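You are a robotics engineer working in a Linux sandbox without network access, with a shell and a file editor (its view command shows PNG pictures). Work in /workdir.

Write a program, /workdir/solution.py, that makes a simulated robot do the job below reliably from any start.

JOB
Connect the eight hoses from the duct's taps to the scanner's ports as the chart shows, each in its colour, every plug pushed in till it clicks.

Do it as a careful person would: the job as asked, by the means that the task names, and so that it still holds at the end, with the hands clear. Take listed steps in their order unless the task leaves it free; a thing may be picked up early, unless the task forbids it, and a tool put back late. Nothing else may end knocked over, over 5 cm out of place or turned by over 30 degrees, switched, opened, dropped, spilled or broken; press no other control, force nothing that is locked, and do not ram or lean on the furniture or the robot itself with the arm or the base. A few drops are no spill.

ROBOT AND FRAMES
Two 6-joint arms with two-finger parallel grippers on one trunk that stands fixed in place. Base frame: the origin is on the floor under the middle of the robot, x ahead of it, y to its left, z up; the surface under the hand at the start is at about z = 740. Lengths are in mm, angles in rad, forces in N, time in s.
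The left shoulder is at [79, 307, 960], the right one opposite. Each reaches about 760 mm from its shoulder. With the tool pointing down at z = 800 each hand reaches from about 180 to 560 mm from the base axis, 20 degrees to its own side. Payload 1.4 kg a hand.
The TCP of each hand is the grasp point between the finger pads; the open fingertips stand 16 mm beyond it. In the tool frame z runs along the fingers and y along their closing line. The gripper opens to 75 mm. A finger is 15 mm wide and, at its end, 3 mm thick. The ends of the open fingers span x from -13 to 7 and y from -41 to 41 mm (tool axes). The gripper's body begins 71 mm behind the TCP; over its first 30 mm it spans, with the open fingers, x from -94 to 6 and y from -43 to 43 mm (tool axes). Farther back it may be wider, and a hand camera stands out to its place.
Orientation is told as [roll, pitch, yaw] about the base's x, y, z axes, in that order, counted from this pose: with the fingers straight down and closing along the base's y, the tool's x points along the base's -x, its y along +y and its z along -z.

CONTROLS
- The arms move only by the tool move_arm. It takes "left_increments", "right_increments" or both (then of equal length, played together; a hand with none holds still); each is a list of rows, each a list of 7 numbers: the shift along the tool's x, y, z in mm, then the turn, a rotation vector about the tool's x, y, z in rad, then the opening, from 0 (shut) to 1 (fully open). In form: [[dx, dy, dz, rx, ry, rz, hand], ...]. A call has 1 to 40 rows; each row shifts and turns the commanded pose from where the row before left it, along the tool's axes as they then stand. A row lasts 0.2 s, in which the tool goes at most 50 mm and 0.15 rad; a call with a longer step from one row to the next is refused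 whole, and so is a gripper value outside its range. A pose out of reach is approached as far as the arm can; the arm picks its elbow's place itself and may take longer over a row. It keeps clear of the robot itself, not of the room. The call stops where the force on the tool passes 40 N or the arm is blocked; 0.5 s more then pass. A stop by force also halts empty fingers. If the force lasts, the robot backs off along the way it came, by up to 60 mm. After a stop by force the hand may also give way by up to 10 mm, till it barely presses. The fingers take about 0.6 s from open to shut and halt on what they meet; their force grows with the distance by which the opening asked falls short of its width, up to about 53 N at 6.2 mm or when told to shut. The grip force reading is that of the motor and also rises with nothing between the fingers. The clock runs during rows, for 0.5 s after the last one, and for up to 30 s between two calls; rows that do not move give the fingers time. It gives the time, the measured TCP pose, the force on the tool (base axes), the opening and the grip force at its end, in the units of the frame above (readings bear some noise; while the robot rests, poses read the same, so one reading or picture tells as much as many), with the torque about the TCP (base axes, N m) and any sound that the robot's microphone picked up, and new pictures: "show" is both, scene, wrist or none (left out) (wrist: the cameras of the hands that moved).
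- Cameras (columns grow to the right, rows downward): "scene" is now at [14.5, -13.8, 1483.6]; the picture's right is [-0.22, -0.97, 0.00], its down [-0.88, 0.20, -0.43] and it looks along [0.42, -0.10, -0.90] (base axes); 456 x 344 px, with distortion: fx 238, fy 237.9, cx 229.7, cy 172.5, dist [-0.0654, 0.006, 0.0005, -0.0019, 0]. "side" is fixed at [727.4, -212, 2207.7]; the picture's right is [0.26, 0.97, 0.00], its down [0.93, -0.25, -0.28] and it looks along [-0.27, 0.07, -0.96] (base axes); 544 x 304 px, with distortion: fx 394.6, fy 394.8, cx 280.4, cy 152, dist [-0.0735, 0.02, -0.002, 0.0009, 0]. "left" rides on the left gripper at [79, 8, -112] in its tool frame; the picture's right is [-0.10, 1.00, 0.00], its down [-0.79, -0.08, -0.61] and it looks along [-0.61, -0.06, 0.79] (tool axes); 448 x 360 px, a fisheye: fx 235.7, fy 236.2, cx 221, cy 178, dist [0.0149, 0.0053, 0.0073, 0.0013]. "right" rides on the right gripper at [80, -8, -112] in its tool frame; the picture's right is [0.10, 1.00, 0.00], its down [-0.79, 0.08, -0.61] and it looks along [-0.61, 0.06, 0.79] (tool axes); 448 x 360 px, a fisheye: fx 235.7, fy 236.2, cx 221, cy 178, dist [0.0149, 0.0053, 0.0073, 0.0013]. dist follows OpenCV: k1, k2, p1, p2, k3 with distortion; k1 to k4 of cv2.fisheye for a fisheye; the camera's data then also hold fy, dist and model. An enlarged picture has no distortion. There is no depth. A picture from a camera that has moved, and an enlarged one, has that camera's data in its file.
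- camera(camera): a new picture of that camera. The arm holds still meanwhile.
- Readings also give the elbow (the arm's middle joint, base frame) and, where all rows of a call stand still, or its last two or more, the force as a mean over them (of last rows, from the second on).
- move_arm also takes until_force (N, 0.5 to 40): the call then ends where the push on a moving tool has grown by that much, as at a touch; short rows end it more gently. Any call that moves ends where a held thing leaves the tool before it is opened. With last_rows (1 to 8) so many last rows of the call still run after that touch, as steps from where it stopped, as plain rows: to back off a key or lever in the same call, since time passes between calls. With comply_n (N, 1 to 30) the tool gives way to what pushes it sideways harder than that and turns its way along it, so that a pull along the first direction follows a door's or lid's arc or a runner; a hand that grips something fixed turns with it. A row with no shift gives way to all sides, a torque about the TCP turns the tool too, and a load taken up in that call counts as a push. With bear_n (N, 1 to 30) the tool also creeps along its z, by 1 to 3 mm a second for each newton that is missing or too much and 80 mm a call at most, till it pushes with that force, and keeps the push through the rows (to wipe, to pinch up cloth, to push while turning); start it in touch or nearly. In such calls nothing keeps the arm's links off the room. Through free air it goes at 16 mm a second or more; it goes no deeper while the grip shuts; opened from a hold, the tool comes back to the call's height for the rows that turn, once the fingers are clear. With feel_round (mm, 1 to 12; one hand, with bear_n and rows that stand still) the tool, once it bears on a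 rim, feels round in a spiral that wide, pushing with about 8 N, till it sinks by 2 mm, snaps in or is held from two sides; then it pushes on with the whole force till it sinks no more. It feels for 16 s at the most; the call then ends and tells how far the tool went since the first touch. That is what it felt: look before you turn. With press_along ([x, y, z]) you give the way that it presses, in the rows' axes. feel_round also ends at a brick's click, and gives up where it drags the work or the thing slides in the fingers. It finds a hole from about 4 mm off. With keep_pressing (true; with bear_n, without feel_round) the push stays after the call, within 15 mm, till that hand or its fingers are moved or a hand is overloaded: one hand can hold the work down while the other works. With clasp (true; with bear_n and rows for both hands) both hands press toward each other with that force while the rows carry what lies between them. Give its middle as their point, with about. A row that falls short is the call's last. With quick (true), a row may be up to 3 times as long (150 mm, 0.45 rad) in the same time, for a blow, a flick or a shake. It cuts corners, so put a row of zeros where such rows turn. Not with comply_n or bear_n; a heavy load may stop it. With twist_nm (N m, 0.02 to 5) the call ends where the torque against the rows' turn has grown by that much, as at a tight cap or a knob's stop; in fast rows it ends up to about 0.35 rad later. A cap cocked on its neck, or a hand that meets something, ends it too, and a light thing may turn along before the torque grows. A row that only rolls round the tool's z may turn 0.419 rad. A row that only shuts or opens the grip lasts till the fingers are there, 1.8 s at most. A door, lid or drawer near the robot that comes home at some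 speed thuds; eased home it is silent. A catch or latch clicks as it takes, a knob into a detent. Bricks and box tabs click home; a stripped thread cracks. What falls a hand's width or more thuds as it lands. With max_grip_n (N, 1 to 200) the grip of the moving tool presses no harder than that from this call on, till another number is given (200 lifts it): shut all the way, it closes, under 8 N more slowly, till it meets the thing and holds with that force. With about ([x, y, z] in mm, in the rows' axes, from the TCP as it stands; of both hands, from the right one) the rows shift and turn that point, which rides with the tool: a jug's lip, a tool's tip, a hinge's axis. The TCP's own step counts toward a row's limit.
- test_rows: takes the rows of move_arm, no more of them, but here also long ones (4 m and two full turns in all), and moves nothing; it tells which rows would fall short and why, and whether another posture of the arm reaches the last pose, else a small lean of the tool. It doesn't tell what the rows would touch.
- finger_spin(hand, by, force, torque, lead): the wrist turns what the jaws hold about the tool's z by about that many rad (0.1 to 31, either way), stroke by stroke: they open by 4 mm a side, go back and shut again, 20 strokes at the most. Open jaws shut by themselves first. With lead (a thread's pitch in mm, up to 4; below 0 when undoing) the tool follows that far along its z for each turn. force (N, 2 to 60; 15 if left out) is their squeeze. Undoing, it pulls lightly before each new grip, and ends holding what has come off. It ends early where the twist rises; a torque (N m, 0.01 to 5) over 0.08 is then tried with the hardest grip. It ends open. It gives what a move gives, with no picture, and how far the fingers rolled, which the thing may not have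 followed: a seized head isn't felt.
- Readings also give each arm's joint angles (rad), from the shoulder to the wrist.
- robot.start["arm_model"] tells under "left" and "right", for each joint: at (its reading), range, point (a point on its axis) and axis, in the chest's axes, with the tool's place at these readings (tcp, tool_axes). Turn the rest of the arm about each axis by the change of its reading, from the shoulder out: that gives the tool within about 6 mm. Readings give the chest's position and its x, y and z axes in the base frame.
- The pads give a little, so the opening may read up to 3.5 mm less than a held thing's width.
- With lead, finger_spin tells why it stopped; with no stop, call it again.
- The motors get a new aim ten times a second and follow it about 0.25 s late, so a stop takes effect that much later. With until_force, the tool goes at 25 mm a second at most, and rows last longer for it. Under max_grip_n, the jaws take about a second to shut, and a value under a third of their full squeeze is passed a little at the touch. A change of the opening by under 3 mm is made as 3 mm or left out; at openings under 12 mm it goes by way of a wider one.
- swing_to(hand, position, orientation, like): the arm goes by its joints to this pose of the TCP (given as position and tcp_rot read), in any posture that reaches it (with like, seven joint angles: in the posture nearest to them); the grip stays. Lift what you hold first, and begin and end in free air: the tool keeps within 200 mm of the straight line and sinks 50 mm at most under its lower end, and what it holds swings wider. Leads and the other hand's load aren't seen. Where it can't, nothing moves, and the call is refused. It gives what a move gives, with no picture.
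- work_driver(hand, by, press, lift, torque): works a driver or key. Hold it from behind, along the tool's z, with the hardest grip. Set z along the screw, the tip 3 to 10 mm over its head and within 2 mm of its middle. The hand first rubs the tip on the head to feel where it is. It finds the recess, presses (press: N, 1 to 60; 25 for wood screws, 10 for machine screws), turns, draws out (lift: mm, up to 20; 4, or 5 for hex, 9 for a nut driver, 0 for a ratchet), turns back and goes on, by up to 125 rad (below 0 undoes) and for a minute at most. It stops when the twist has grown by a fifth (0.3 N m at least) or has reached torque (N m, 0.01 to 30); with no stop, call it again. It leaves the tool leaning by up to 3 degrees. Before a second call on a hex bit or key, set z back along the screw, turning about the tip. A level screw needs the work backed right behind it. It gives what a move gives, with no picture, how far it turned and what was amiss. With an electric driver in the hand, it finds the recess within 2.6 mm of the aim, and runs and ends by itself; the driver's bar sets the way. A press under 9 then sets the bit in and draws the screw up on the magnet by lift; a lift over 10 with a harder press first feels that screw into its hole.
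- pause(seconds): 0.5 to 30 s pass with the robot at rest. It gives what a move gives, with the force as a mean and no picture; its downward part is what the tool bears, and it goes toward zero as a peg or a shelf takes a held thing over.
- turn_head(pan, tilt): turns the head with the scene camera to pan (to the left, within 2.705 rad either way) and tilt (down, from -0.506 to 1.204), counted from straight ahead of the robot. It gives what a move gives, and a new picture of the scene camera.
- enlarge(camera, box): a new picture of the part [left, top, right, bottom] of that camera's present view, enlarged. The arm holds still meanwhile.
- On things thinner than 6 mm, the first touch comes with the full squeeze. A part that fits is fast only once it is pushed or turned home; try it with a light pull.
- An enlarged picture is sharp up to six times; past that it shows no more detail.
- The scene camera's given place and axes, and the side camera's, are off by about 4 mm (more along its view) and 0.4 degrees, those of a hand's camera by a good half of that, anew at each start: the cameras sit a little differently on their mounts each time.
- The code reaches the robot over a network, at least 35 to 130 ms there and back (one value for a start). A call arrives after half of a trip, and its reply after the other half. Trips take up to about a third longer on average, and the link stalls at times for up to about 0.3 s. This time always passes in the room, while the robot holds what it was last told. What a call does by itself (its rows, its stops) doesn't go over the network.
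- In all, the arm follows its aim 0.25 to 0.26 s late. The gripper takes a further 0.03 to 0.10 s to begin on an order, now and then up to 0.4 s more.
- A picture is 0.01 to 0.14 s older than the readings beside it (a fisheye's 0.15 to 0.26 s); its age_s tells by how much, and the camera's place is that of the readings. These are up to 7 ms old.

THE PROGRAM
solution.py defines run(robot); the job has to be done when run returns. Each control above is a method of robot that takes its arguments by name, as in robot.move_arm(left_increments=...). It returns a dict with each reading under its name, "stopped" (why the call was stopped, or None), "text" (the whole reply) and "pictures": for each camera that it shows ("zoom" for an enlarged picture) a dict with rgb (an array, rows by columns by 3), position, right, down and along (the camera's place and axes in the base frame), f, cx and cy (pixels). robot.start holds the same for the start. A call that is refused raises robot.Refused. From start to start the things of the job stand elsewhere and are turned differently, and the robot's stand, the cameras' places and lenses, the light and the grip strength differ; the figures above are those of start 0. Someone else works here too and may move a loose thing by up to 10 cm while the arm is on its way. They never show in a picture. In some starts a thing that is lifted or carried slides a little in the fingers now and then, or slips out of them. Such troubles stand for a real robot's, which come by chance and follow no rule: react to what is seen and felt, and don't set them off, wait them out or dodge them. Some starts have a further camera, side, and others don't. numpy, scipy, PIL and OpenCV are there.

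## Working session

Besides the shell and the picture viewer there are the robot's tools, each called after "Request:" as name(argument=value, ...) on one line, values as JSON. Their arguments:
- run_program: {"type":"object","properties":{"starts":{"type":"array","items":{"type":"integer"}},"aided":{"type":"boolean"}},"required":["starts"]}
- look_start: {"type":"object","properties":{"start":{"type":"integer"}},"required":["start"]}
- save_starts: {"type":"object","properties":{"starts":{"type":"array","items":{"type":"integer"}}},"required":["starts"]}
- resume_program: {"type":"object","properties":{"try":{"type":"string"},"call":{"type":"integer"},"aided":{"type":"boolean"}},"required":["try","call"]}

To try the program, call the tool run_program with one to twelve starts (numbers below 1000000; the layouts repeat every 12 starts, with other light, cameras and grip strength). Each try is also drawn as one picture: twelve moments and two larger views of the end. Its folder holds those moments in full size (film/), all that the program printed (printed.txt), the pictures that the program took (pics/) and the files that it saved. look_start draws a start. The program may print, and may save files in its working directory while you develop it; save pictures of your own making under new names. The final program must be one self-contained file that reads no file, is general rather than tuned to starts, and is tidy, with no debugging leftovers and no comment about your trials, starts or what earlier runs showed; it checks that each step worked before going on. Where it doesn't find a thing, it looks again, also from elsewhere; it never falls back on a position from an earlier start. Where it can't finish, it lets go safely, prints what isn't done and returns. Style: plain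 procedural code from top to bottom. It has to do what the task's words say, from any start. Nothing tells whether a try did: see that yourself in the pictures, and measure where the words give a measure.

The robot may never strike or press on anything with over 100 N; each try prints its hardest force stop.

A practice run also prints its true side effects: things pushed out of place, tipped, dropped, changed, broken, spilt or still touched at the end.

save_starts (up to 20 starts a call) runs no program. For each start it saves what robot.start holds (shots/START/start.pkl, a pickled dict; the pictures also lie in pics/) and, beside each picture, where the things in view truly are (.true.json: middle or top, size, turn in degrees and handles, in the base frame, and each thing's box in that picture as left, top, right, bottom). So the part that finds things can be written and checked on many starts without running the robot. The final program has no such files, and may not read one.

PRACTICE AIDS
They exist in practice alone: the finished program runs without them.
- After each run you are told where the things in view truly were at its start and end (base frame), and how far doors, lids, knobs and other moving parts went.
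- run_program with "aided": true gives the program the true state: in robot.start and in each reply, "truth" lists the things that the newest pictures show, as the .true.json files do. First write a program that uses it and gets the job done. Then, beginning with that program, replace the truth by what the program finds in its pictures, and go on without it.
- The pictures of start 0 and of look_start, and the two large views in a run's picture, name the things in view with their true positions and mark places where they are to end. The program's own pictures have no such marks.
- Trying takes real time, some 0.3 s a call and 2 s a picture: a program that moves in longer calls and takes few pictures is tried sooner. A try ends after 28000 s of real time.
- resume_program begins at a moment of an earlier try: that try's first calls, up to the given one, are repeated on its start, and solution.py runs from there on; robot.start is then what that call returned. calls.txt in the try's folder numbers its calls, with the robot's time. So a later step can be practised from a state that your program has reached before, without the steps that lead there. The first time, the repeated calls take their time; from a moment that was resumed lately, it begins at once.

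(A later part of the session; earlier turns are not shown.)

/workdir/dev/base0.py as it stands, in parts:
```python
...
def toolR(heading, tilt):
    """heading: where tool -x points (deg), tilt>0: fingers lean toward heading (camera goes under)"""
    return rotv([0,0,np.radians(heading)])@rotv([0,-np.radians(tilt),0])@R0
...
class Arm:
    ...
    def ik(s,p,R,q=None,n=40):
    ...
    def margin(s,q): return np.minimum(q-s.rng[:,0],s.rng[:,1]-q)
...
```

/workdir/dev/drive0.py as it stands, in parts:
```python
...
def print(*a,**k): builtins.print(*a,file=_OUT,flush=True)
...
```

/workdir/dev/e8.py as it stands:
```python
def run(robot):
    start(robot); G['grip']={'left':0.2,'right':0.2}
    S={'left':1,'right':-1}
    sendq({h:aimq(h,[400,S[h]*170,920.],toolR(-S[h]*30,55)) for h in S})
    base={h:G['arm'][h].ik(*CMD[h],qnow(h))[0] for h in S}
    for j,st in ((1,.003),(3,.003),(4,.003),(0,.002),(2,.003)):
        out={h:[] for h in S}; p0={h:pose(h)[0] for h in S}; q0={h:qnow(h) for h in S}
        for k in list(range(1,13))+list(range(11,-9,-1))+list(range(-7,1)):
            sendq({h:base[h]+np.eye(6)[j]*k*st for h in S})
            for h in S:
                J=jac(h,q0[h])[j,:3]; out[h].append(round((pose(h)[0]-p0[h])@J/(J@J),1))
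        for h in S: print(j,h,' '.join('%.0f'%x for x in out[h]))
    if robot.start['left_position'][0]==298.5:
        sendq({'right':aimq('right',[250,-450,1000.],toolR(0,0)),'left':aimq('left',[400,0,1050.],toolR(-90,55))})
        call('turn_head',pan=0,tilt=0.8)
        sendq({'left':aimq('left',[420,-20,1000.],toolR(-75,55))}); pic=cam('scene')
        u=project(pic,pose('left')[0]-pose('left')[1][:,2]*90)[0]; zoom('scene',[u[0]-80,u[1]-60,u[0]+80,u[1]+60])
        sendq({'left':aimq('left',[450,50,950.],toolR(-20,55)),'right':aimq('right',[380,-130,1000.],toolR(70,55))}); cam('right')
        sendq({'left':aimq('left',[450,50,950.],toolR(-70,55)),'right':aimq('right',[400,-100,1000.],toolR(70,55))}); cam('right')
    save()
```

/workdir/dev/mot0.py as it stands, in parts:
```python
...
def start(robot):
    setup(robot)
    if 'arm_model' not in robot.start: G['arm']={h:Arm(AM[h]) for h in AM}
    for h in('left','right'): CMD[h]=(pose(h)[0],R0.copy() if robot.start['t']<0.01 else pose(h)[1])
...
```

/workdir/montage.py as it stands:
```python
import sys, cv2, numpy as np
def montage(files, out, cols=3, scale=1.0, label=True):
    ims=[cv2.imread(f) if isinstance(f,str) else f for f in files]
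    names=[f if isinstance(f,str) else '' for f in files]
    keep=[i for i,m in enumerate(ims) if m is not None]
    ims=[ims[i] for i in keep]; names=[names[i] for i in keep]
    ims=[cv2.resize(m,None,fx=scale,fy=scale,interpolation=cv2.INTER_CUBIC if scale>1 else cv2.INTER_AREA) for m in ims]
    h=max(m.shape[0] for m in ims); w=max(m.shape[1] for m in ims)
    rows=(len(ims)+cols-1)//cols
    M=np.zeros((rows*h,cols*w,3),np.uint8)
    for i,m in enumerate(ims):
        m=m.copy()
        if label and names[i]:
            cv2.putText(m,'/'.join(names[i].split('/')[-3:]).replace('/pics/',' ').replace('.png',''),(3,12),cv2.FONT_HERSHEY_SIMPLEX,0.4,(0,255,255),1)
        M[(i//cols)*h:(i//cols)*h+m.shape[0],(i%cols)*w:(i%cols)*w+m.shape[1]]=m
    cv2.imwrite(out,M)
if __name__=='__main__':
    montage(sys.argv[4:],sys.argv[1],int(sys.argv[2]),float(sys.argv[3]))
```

```bash
cd /workdir; for R in runs/012*; do cut -c1-330 $R/out.txt; done; python3 montage.py tmp/m.png 3 1.2 $(ls runs/012_start0/pics/*.png | grep -v /000_ )
```

```text
1 left 0 6 9 9 8 9 10 12 14 16 20 22 24 24 23 23 23 22 18 16 13 10 8 5 1 -2 -5 -7 -10 -12 -15 -18 -18 -18 -18 -18 -18 -18 -16 -15
1 right 1 2 2 2 6 8 10 12 18 20 21 27 26 26 26 25 25 25 20 17 15 15 6 5 2 -3 -3 -8 -8 -18 -19 -23 -23 -22 -22 -17 -17 -16 -12 -11
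3 left 10 10 10 10 14 13 18 18 20 20 33 33 33 33 34 34 34 34 26 26 26 24 24 24 13 13 13 13 0 0 -2 -2 -2 -2 -2 -2 -2 -0 -0 0
3 right 0 4 4 12 12 12 20 20 20 27 27 34 38 38 37 37 35 34 28 27 27 23 17 18 13 12 8 3 3 -2 -2 -7 -7 -11 -10 -10 -4 -4 -4 2
4 left 6 4 2 9 9 12 18 19 22 29 28 31 31 31 28 20 22 22 8 10 10 8 7 3 2 -1 -6 -7 -6 -15 -15 -20 -17 -17 -16 -17 -15 -12 -6 -4
4 right 4 4 7 10 13 17 21 24 24 29 34 37 37 33 31 29 29 26 23 20 15 16 10 8 8 7 -1 -6 -5 -8 -17 -17 -16 -13 -13 -13 -13 -6 -4 -4
0 left -0 2 3 3 6 9 9 10 10 13 16 19 19 18 17 15 14 14 13 10 9 7 4 1 1 0 -0 -5 -7 -11 -13 -12 -12 -12 -11 -9 -8 -8 -7 -6
0 right 0 0 2 3 6 6 7 10 13 16 20 20 20 18 16 15 13 12 10 8 7 5 4 2 -1 -3 -5 -8 -9 -11 -13 -15 -14 -14 -11 -10 -10 -9 -7 -6
2 left 1 0 5 8 11 16 18 21 24 24 32 33 33 33 32 32 32 31 26 25 19 18 12 12 8 5 2 -1 -4 -7 -10 -15 -15 -15 -14 -14 -14 -12 -4 -3
2 right -0 2 2 5 8 12 15 20 20 24 26 29 29 29 29 29 28 26 22 20 18 14 13 11 7 4 0 -2 -6 -9 -13 -15 -16 -15 -15 -15 -14 -11 -8 -8
1 left 3 4 6 6 7 12 14 16 17 20 26 27 27 27 27 26 26 24 25 24 21 17 14 10 8 4 2 -2 -4 -6 -12 -14 -14 -14 -13 -14 -13 -13 -13 -5
1 right 3 3 3 4 4 3 4 8 13 17 19 23 24 23 23 24 24 24 20 14 9 8 6 5 2 0 -7 -8 -13 -13 -14 -22 -23 -20 -20 -20 -20 -19 -18 -17
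3 left 2 3 4 8 8 8 11 11 13 24 24 28 28 28 28 28 28 28 20 20 20 18 18 18 18 5 5 2 2 -9 -8 -9 -9 -9 -9 -9 -8 -8 -8 2
3 right 2 11 13 13 13 20 20 21 26 26 31 31 31 32 33 32 32 32 32 22 22 22 22 16 14 14 4 4 3 -6 -6 -7 -7 -7 -7 -6 -6 -6 -6 -0
4 left -0 6 6 16 15 16 16 19 31 30 30 34 34 32 26 26 25 21 17 19 14 11 7 5 2 1 -2 -8 -9 -11 -11 -20 -17 -14 -15 -15 -11 -8 -5 -4
4 right 1 3 6 10 10 14 14 19 19 23 23 30 30 28 30 25 25 22 19 17 15 12 11 5 3 2 0 -6 -14 -12 -15 -17 -17 -19 -14 -10 -11 -8 -5 -1
0 left 0 2 3 3 6 8 9 9 13 13 17 18 18 17 16 15 14 12 11 9 9 7 6 2 -1 -2 -3 -5 -5 -9 -12 -12 -12 -12 -11 -9 -9 -8 -7 -7
0 right 2 4 3 5 6 7 12 12 16 19 20 20 20 19 19 17 16 15 12 12 8 7 6 4 2 -1 -5 -6 -8 -10 -12 -13 -12 -9 -10 -8 -8 -6 -6 -4
2 left 0 1 1 10 10 14 18 18 22 27 27 31 32 32 32 32 32 26 26 20 20 16 13 11 6 6 3 -2 -5 -7 -13 -14 -14 -14 -14 -14 -14 -11 -9 -6
2 right -0 2 5 5 8 9 14 20 22 26 31 31 31 31 31 31 27 27 26 21 20 14 12 10 7 4 0 -4 -6 -6 -11 -14 -14 -14 -14 -14 -14 -13 -13 -10
1 left 4 4 6 6 6 8 8 12 16 16 21 22 22 22 22 22 22 22 19 19 18 11 10 6 3 -0 -4 -5 -10 -12 -17 -20 -20 -20 -19 -19 -19 -18 -18 -14
1 right 3 5 5 6 5 10 11 17 18 19 24 25 26 26 25 25 25 24 20 19 17 11 11 2 2 -4 -3 -6 -9 -12 -18 -22 -20 -20 -20 -21 -21 -19 -16 -14
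3 left 2 2 4 4 6 21 21 26 26 26 31 34 36 36 35 35 35 35 29 28 24 24 23 20 20 12 11 11 11 0 -0 -0 -0 -3 -3 -3 -2 -2 -2 -2
3 right -0 10 10 10 17 17 17 25 26 33 33 33 33 36 36 37 36 36 36 35 18 18 18 16 16 16 13 12 -3 -4 -3 -5 -6 -6 -6 -5 -5 -5 8 7
4 left 1 1 -0 4 8 10 12 14 17 21 24 26 26 24 27 25 24 23 23 16 13 11 5 7 4 1 -1 -9 -10 -10 -16 -19 -19 -19 -19 -15 -15 -15 -11 -11
4 right 3 1 4 9 9 12 16 19 22 25 27 30 29 29 24 31 28 18 20 17 17 14 10 7 5 5 -2 -6 -5 -6 -13 -15 -16 -15 -11 -13 -11 -8 -3 -5
0 left 0 0 0 2 2 2 5 6 8 12 15 15 14 14 11 11 10 8 9 5 4 4 -0 -4 -4 -8 -9 -12 -12 -13 -16 -19 -19 -17 -16 -15 -15 -14 -14 -9
0 right 0 3 3 3 3 4 4 6 11 11 14 14 14 14 12 12 11 9 8 7 3 3 2 2 2 -3 -5 -6 -7 -9 -12 -12 -12 -12 -10 -10 -9 -9 -7 -6
2 left 0 0 3 9 9 12 16 20 21 24 27 31 31 31 31 31 30 26 25 18 18 15 12 10 6 3 -0 -1 -8 -13 -14 -14 -14 -14 -14 -14 -14 -13 -8 -6
2 right 0 0 4 7 7 10 18 18 25 27 28 29 29 30 30 30 29 29 26 21 15 15 14 7 6 2 -1 -2 -7 -8 -12 -15 -15 -15 -15 -15 -15 -10 -9 -7
```

View /workdir/tmp/m.png

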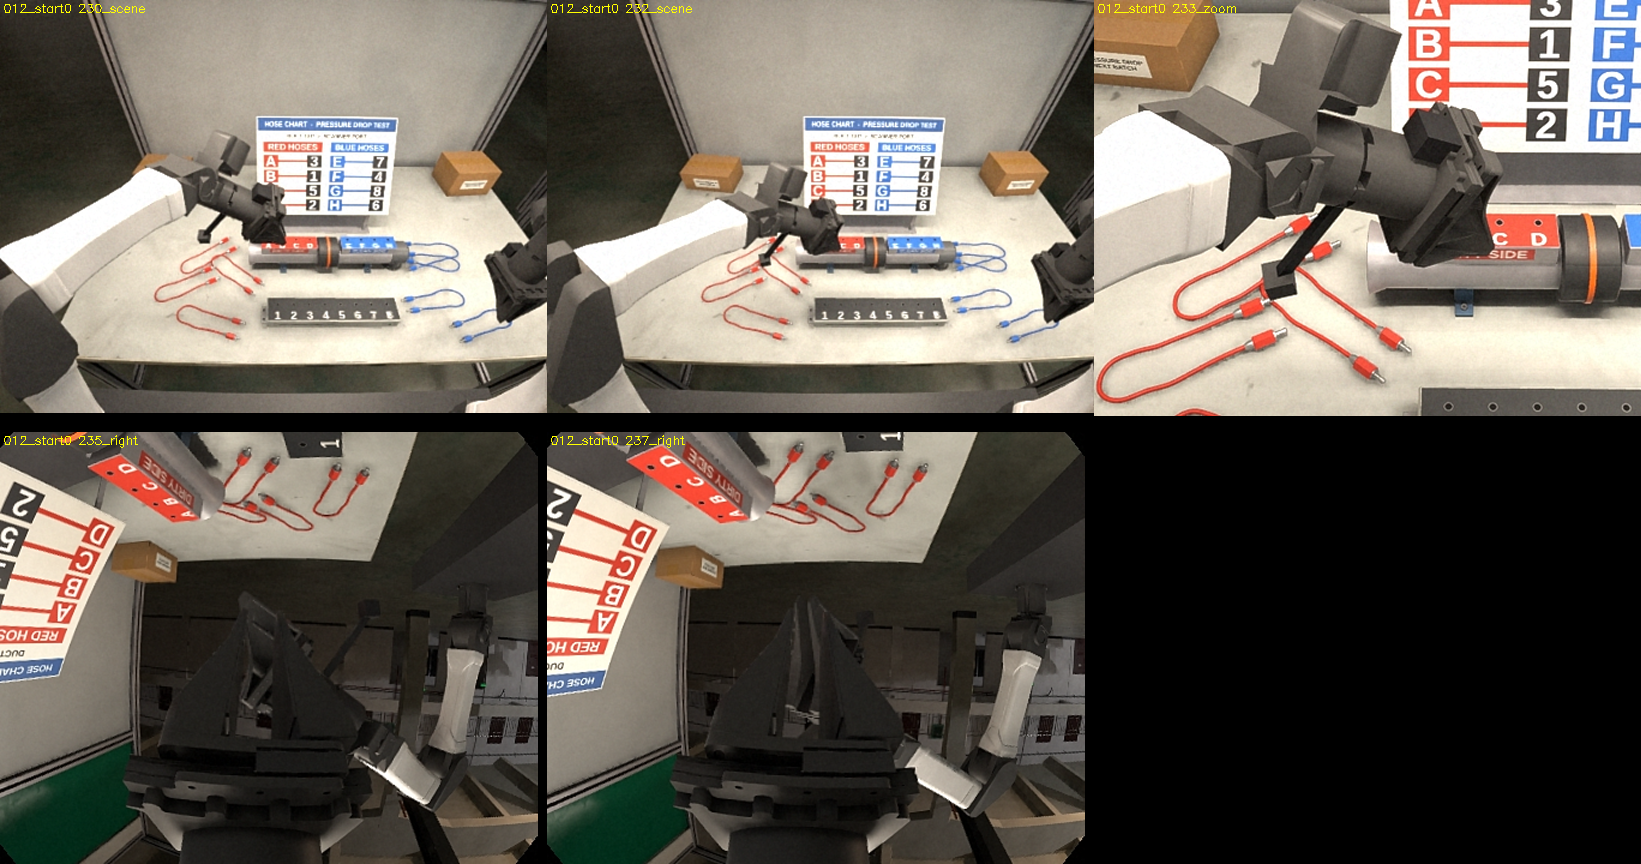

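```bash
cd /workdir; cat > dev/t9.py <<'E'
import sys; sys.path.insert(0,'/workdir/dev')
from base0 import *
rig=np.load('dev/rig.npy'); print(rig.shape); print(rig.round(0))
AM=pickle.load(open('shots/0/start.pkl','rb'))['arm_model']; A={h:Arm(AM[h]) for h in AM}
def rng(h,P):
    ok=[]
    for hd in range(-80,81,5):
        good=True
        for dz in (10,55):
            s=1 if h=='left' else -1
            q0=np.array([s*0.5,0.5,2.0,-0.5,1.57,0]); q,k=A[h].ik(P+[0,0,dz],toolR(hd,55),q0,80)
            good&=k and A[h].margin(q).min()>0.12 and q[2]<2.85
        if good: ok.append(hd)
    return '%d..%d'%(ok[0],ok[-1]) if ok else 'none'
for r in rig:
    x,y=r.ravel()[:2]
    print('%4.0f %4.0f'%(x,y),'| R:',*['p%d %s'%(k,rng('right',np.array([x,y+147-42*(k-1),780]))) for k in (1,3,5)],'| L:',*['p%d %s'%(k,rng('left',np.array([x,y+147-42*(k-1),780]))) for k in (4,6,8)],'| D',rng('left',np.array([x+168,y+55,848])),'A',rng('left',np.array([x+168,y+175,848])),'E',rng('right',np.array([x+168,y-55,848])),'H',rng('right',np.array([x+168,y-175,848])))
E
python3 dev/t9.py
```

```text
(12, 2)
[[ 373. -143.]
 [ 392. -160.]
 [ 291. -115.]
 [ 387.  -98.]
 [ 384.  -50.]
 [ 343. -150.]
 [ 381.   57.]
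 [ 337. -100.]
 [ 283.  -45.]
 [ 383.    3.]
 [ 382. -103.]
 [ 439.    2.]]
 373 -143 | R: p1 -40..80 p3 -50..80 p5 -60..80 | L: p4 -80..25 p6 -80..5 p8 -80..-25 | D -80..10 A -80..40 E -65..80 H -80..75
 392 -160 | R: p1 -45..80 p3 -50..80 p5 -60..80 | L: p4 -80..20 p6 -80..-5 p8 -80..-40 | D -80..0 A -80..35 E -65..80 H -80..75
 291 -115 | R: p1 -30..80 p3 -35..80 p5 -40..80 | L: p4 -80..25 p6 -80..15 p8 -80..-10 | D -80..30 A -80..50 E -65..80 H -80..80
 387  -98 | R: p1 -40..80 p3 -45..80 p5 -55..80 | L: p4 -80..35 p6 -80..15 p8 -80..-10 | D -80..20 A -80..45 E -60..80 H -75..80
 384  -50 | R: p1 -30..80 p3 -40..80 p5 -50..80 | L: p4 -80..40 p6 -80..25 p8 -80..5 | D -80..35 A -80..55 E -50..80 H -70..80
 343 -150 | R: p1 -40..80 p3 -45..80 p5 -55..80 | L: p4 -80..25 p6 -80..5 p8 -80..-25 | D -80..15 A -80..40 E -70..80 H -80..80
 381   57 | R: p1 -5..80 p3 -25..80 p5 -40..80 | L: p4 -80..50 p6 -80..40 p8 -80..30 | D -80..55 A -80..70 E -30..80 H -55..80
 337 -100 | R: p1 -35..80 p3 -40..80 p5 -50..80 | L: p4 -80..30 p6 -80..15 p8 -80..-5 | D -80..30 A -80..50 E -60..80 H -80..80
 283  -45 | R: p1 -25..80 p3 -30..80 p5 -35..80 | L: p4 -80..30 p6 -80..25 p8 -80..10 | D -80..40 A -80..60 E -55..80 H -75..80
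 383    3 | R: p1 -20..80 p3 -35..80 p5 -45..80 | L: p4 -80..45 p6 -80..35 p8 -80..20 | D -80..45 A -80..60 E -45..80 H -60..80
 382 -103 | R: p1 -40..80 p3 -45..80 p5 -55..80 | L: p4 -80..30 p6 -80..15 p8 -80..-10 | D -80..20 A -80..45 E -60..80 H -75..80
 439    2 | R: p1 -15..80 p3 -35..80 p5 -50..80 | L: p4 -80..50 p6 -80..35 p8 -80..15 | D -80..35 A -80..55 E -30..80 H -55..80
```

```bash
mkdir -p /workdir/src; cd /workdir; cat > src/p1_geom.py <<'E'
"""Connects the eight test hoses from the duct's taps to the scanner's ports.

The head camera finds the rig and reads the chart. One hand picks a hose up by a plug, the other
takes the plug that hangs down, and each hand aims its plug by its own camera and pushes it home.
Lengths are in mm, angles in rad unless a name or comment says degrees.
"""
import itertools

import cv2
import numpy as np
from scipy.optimize import least_squares
from scipy.spatial.transform import Rotation

SIDE = {"left": 1, "right": -1}
OTHER = {"left": "right", "right": "left"}
UP = np.array([0.0, 0.0, 1.0])
TABLE = 740.0

# The rig, in its own frame: origin on the table under the middle of the port row, x toward the duct.
PORTS = {str(i + 1): np.array([0.0, 147.0 - 42 * i, 40.0]) for i in range(8)}
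TAPS = {name: np.array([168.0, y, 108.0])
        for name, y in zip("ABCDEFGH", (175, 135, 95, 55, -55, -95, -135, -175))}
HOLES = {**PORTS, **TAPS}
# The flat tops that hold the holes: the holes' names and the bounds in x and y.
PLATES = {"scanner": ("12345678", (-41, 16, -171, 171)),
          "red": ("ABCD", (141, 178, 39, 191)),
          "blue": ("EFGH", (141, 178, -191, -39))}


# ---------------------------------------------------------------- geometry

def unit(v):
    v = np.asarray(v, float)
    return v / np.linalg.norm(v)


def turn(vector):
    """Rotation matrix of a rotation vector."""
    return cv2.Rodrigues(np.asarray(vector, float))[0]


def turn_vector(matrix):
    return Rotation.from_matrix(matrix).as_rotvec()


def turn_onto(a, b):
    """The smallest rotation that takes direction a to direction b."""
    axis = np.cross(a, b)
    return turn(axis / max(np.linalg.norm(axis), 1e-9) * np.arctan2(np.linalg.norm(axis), np.dot(a, b)))


def angle_between(a, b):
    """In degrees."""
    return np.degrees(np.arctan2(np.linalg.norm(np.cross(a, b)), np.dot(a, b)))


def level(degrees):
    """The horizontal direction with this bearing."""
    return np.array([np.cos(np.radians(degrees)), np.sin(np.radians(degrees)), 0.0])


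def tool_axes(heading, tilt):
    """Tool axes with the fingers leaning by tilt toward heading (degrees); the camera is on the other side."""
    return turn(UP * np.radians(heading)) @ turn([0, -np.radians(tilt), 0]) @ np.diag([-1.0, 1.0, -1.0])


def camera_axes(pic):
    return np.array([pic["right"], pic["down"], pic["along"]], float).T


def project(pic, points):
    """Pixels at which a picture shows these points."""
    c = (np.asarray(points, float) - np.asarray(pic["position"], float)) @ camera_axes(pic)
    k = pic.get("dist")
    if pic.get("model") == "fisheye":
        r = np.maximum(np.hypot(c[..., 0], c[..., 1]), 1e-9)
        t = np.arctan2(r, c[..., 2])
        scale = t * (1 + k[0] * t**2 + k[1] * t**4 + k[2] * t**6 + k[3] * t**8) / r
        x, y = c[..., 0] * scale, c[..., 1] * scale
    else:
        depth = np.maximum(c[..., 2], 1e-3)
        x, y = c[..., 0] / depth, c[..., 1] / depth
        if k is not None:
            r2 = np.minimum(x * x + y * y, 3.0)
            radial = 1 + k[0] * r2 + k[1] * r2**2 + k[4] * r2**3
            x, y = (x * radial + 2 * k[2] * x * y + k[3] * (r2 + 2 * x * x),
                    y * radial + 2 * k[3] * x * y + k[2] * (r2 + 2 * y * y))
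    return np.stack([pic["f"] * x + pic["cx"], pic.get("fy", pic["f"]) * y + pic["cy"]], -1)


def sight_line(pic, pixel):
    """Direction in which an enlarged (undistorted) picture looks at this pixel."""
    x, y = (pixel[0] - pic["cx"]) / pic["f"], (pixel[1] - pic["cy"]) / pic.get("fy", pic["f"])
    return unit(camera_axes(pic) @ [x, y, 1.0])


def sample(image, pixels):
    """The image's values at these pixels (rows by columns by 2); zero outside."""
    pixels = np.clip(pixels, -9999, 9999).astype(np.float32)
    return cv2.remap(image.astype(np.float32), pixels[..., 0], pixels[..., 1], cv2.INTER_LINEAR)


def grid(bounds, step, z):
    """Points of a level plane; rows run along x and columns along y."""
    x, y = np.meshgrid(np.arange(bounds[0], bounds[1] + step / 2, step),
                       np.arange(bounds[2], bounds[3] + step / 2, step), indexing="ij")
    return np.stack([x, y, np.full_like(x, z, dtype=float)], -1)


def placed(frame, points):
    """Points given in a frame (origin, axes), in the base frame."""
    return frame[0] + np.asarray(points, float) @ frame[1].T


def blur(image, sigma):
    return cv2.GaussianBlur(image, (0, 0), sigma)


def disc(diameter):
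    return cv2.getStructuringElement(cv2.MORPH_ELLIPSE, (diameter, diameter))

E
cat > dev/off.py <<'E'
import sys, json, glob, pickle, os
sys.path.insert(0,'/workdir')
import numpy as np, cv2
from montage import montage
np.set_printoptions(precision=2, suppress=True, linewidth=170)
def use(*parts, ns):
    for p in parts: exec(compile(open('/workdir/src/'+p).read(),p,'exec'),ns)
def loadpic(f):
    f=f.replace('.png','').replace('.json','')
    p=json.load(open(f+'.json')); p['rgb']=cv2.imread(f+'.png')[:,:,::-1].copy()
    for k in ('position','right','down','along'): p[k]=np.array(p[k],float)
    return p
def bgr(a): 
    a=np.clip(a,0,255).astype(np.uint8)
    return np.ascontiguousarray(a[:,:,::-1]) if a.ndim==3 else cv2.cvtColor(a,cv2.COLOR_GRAY2BGR)
E
cat > dev/t10.py <<'E'
from off import *
use('p1_geom.py',ns=globals())
rig=np.load('/workdir/dev/rig.npy'); ims=[]
for i,s in enumerate(range(12,24)):
    g=grid((150,760,-720,500),1.6,748)
    o=sample(loadpic(f'/workdir/runs/006_start{s}/pics/002_scene')['rgb'],project(loadpic(f'/workdir/runs/006_start{s}/pics/002_scene'),g))
    for n in ('004_zoom','005_zoom'):
        p=loadpic(f'/workdir/runs/006_start{s}/pics/{n}'); uv=project(p,g); m=sample(np.ones(p['rgb'].shape[:2]),uv)>0.99
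        o[m]=sample(p['rgb'],uv)[m]
    ims.append(bgr(o[::-1,::-1]))
montage(ims,'/workdir/tmp/m.png',2,1.0)
print({k:v for k,v in p.items() if k!='rgb'})
E
cd dev; python3 t10.py
```

```text
{'position': array([  27. ,   -7.4, 1495.3]), 'right': array([-0.1 , -0.99,  0.  ]), 'down': array([-0.81,  0.08, -0.58]), 'along': array([ 0.58, -0.06, -0.81]), 'f': 578.2, 'cx': -41.3, 'cy': 132.8, 'age_s': 0.034}
```

View /workdir/tmp/m.png

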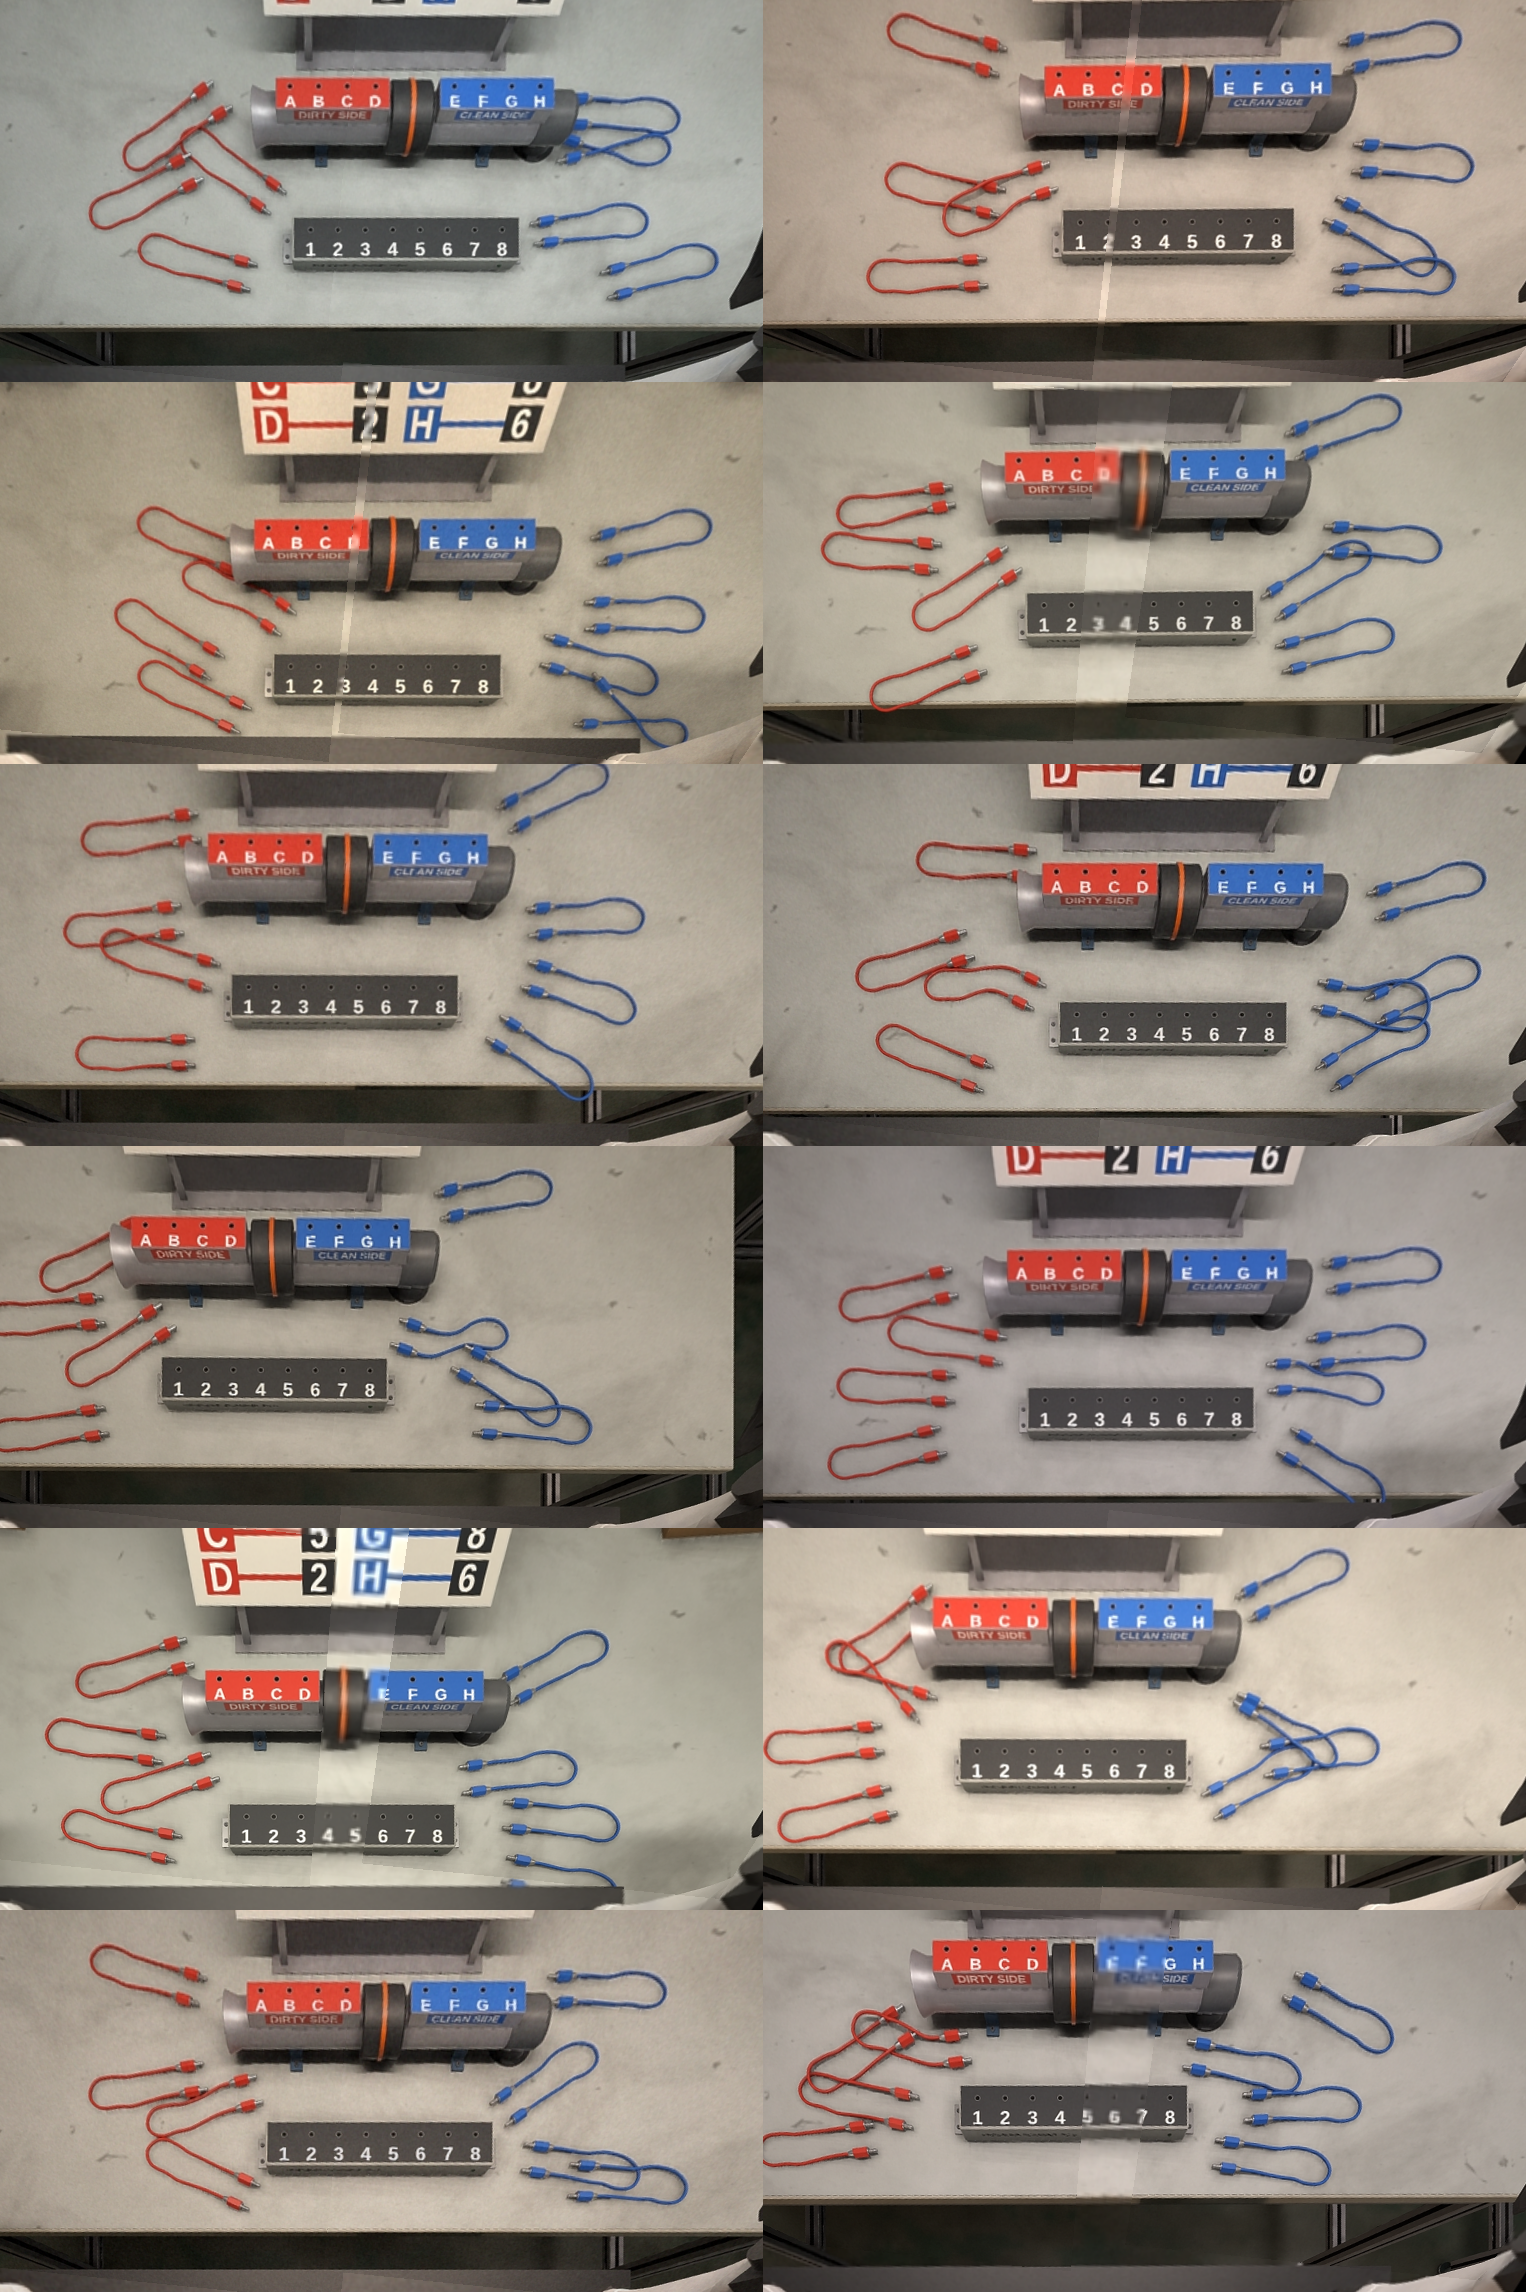

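```bash
cd /workdir; cat > dev/t11.py <<'E'
from off import *
use('p1_geom.py',ns=globals())
def fwd(c,s,q):
    r0,U,F,off,Wl,tx,tz=c
    f=np.array([np.cos(q[0]),-np.sin(q[0]),0]); n=np.cross(UP,f); al=lambda a: np.sin(a)*f+np.cos(a)*UP
    ph=q[1]+q[2]+q[3]
    w=np.array([60,300*s,960])+r0*f+U*al(q[1])+F*al(q[1]+q[2]-off)+Wl*al(ph)
    z=np.sin(q[4])*al(ph)-np.cos(q[4])*n
    x=-turn(-z*q[5])@al(ph-np.pi/2)
    R=np.column_stack([x,np.cross(z,x),z])
    return w+R@[tx,0,tz],R
D=[]
for run in ['008_start0','008_start5','010_start0','012_start0','012_start3']:
    for n,kw,r in pickle.load(open(f'/workdir/runs/{run}/log.pkl','rb'))[::1 if run<'012' else 25]:
        for h in SIDE:
            if h+'_position' in r: D.append((SIDE[h],np.array(r[h+'_joint angles'])[[0,1,3,4,5,6]],np.array(r[h+'_position']),Rotation.from_euler('xyz',r[h+'_tcp_rot']).as_matrix()@np.diag([-1.,1,-1])))
f=lambda c: np.concatenate([fwd(c,s,q)[0]-p for s,q,p,R in D])
o=least_squares(f,[20,264,252,.24,73.8,44,167]); print(np.round(o.x,3),np.std(o.fun),abs(o.fun).max())
for c in (o.x,[20,264,252.3,.24,73.8,44,166.7]):
  print(np.std(f(c)),np.abs([turn_vector(fwd(c,s,q)[1]@R.T) for s,q,p,R in D]).max(0)*1000)
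for k in range(12):
    s=pickle.load(open(f'/workdir/shots/{k}/start.pkl','rb')); print(s['chest position'],s['left_position'],s['right_position'],s['left_tcp_rot'],s['right_tcp_rot'],s['head pan, tilt'])
E
cd dev; python3 t11.py
```

```text
[-282.36  128.09  382.65    0.78  366.47 -105.79  -57.01] 90.24611800532885 288.3282730891566
90.24611800532885 [  29.44    3.21 3130.81]
112.18572119704396 [  29.44    3.21 3130.81]
[0.1, 0.0, 960.1] [298.5, 408.4, 1002.4] [349.0, -283.7, 970.6] [0.01, -0.002, 0.002] [0.007, -0.007, 0.002] [-0.225, 1.122]
[-0.1, -0.1, 960.0] [296.2, 409.4, 970.4] [219.1, -508.6, 969.3] [0.009, 0.0, 0.007] [-0.011, 0.002, -0.003] [-0.236, 1.121]
[0.0, 0.1, 959.9] [264.8, 62.7, 970.5] [355.8, -299.0, 970.7] [-0.01, 0.002, -0.005] [0.007, -0.01, 0.002] [-0.272, 1.148]
[0.0, 0.3, 960.0] [283.7, 433.9, 968.8] [332.2, -212.8, 970.3] [0.009, 0.009, 0.003] [0.007, -0.003, 0.0] [-0.262, 1.161]
[0.0, 0.1, 960.0] [267.8, 452.0, 998.3] [314.1, -114.2, 970.3] [0.009, 0.0, 0.004] [0.0, -0.009, 0.005] [-0.096, 1.079]
[0.1, 0.1, 960.0] [299.0, 397.5, 968.9] [302.2, -253.3, 1030.5] [0.009, 0.01, 0.002] [0.009, -0.003, 0.0] [-0.284, 1.096]
[-0.0, 0.1, 960.1] [230.5, 499.1, 968.3] [268.8, -41.1, 970.9] [0.01, 0.005, 0.003] [0.012, 0.0, 0.005] [0.059, 1.054]
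[0.2, -0.0, 960.2] [320.0, 92.1, 970.9] [279.9, -181.7, 1022.4] [-0.012, -0.002, -0.005] [0.008, -0.003, 0.0] [-0.084, 1.107]
[0.0, -0.1, 960.1] [295.7, 153.6, 970.8] [310.7, -112.5, 970.9] [-0.01, -0.002, -0.002] [-0.004, 0.016, 0.004] [-0.065, 1.121]
[0.0, -0.0, 960.1] [300.7, 144.8, 1018.6] [314.8, -106.9, 971.0] [-0.01, -0.003, -0.002] [0.014, -0.002, 0.005] [0.01, 1.042]
[-0.0, -0.1, 960.1] [282.6, 435.8, 1023.9] [297.1, -144.4, 970.3] [0.011, -0.002, 0.0] [0.0, 0.016, 0.004] [-0.262, 1.089]
[-0.2, -0.0, 960.0] [244.0, 484.5, 1000.1] [280.3, -440.3, 1022.3] [0.016, 0.002, 0.004] [-0.017, -0.002, -0.003] [-0.056, 0.913]
```

```bash
cd /workdir/dev; sed -i "s/        for h in SIDE:/        for h in ['left']:/; /^for k in range(12)/,\$d" t11.py; python3 t11.py; python3 -c "
import pickle;print(pickle.load(open('/workdir/shots/0/start.pkl','rb'))['arm_model']['right'])"
```

```text
[ 20.01 263.88 252.12   0.24  74.05  43.96 166.31] 0.2560893630157271 0.7499494786206924
0.2560893630157271 [2.35 3.21 2.43]
0.29779028401958074 [2.35 3.21 2.43]
{'at': [0.04643, 0.22637, 0.0, 1.60815, 1.29922, 1.56434, 0.0452], 'range': [[-2.58309, 3.01942], [-1.53589, 2.05949], [0.0, 0.0], [0.03491, 3.05433], [-1.53589, 1.53589], [0.03491, 3.10669], [-2.05949, 2.05949]], 'point': [[60.0, -300.0, -40.9], [80.0, -299.0, 0.0], [80.0, -299.0, 0.0], [139.1, -296.3, 257.3], [391.0, -284.6, 251.3], [431.1, -282.7, 177.7], [391.9, -284.3, 142.1]], 'axis': [[0.0, 0.0, 1.0], [-0.0464, 0.9989, 0.0], [0.0, 0.0, 0.0], [-0.0464, 0.9989, 0.0], [-0.0464, 0.9989, 0.0], [-0.9989, -0.0464, -0.008], [0.0077, 0.0068, -0.9999]], 'slides': [False, False, False, False, False, False, False], 'tcp': [348.9, -283.5, 10.7], 'tool_axes': [[-1.0, -0.0013, -0.0077], [-0.0014, 1.0, 0.0068], [0.0077, 0.0068, -0.9999]]}
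```

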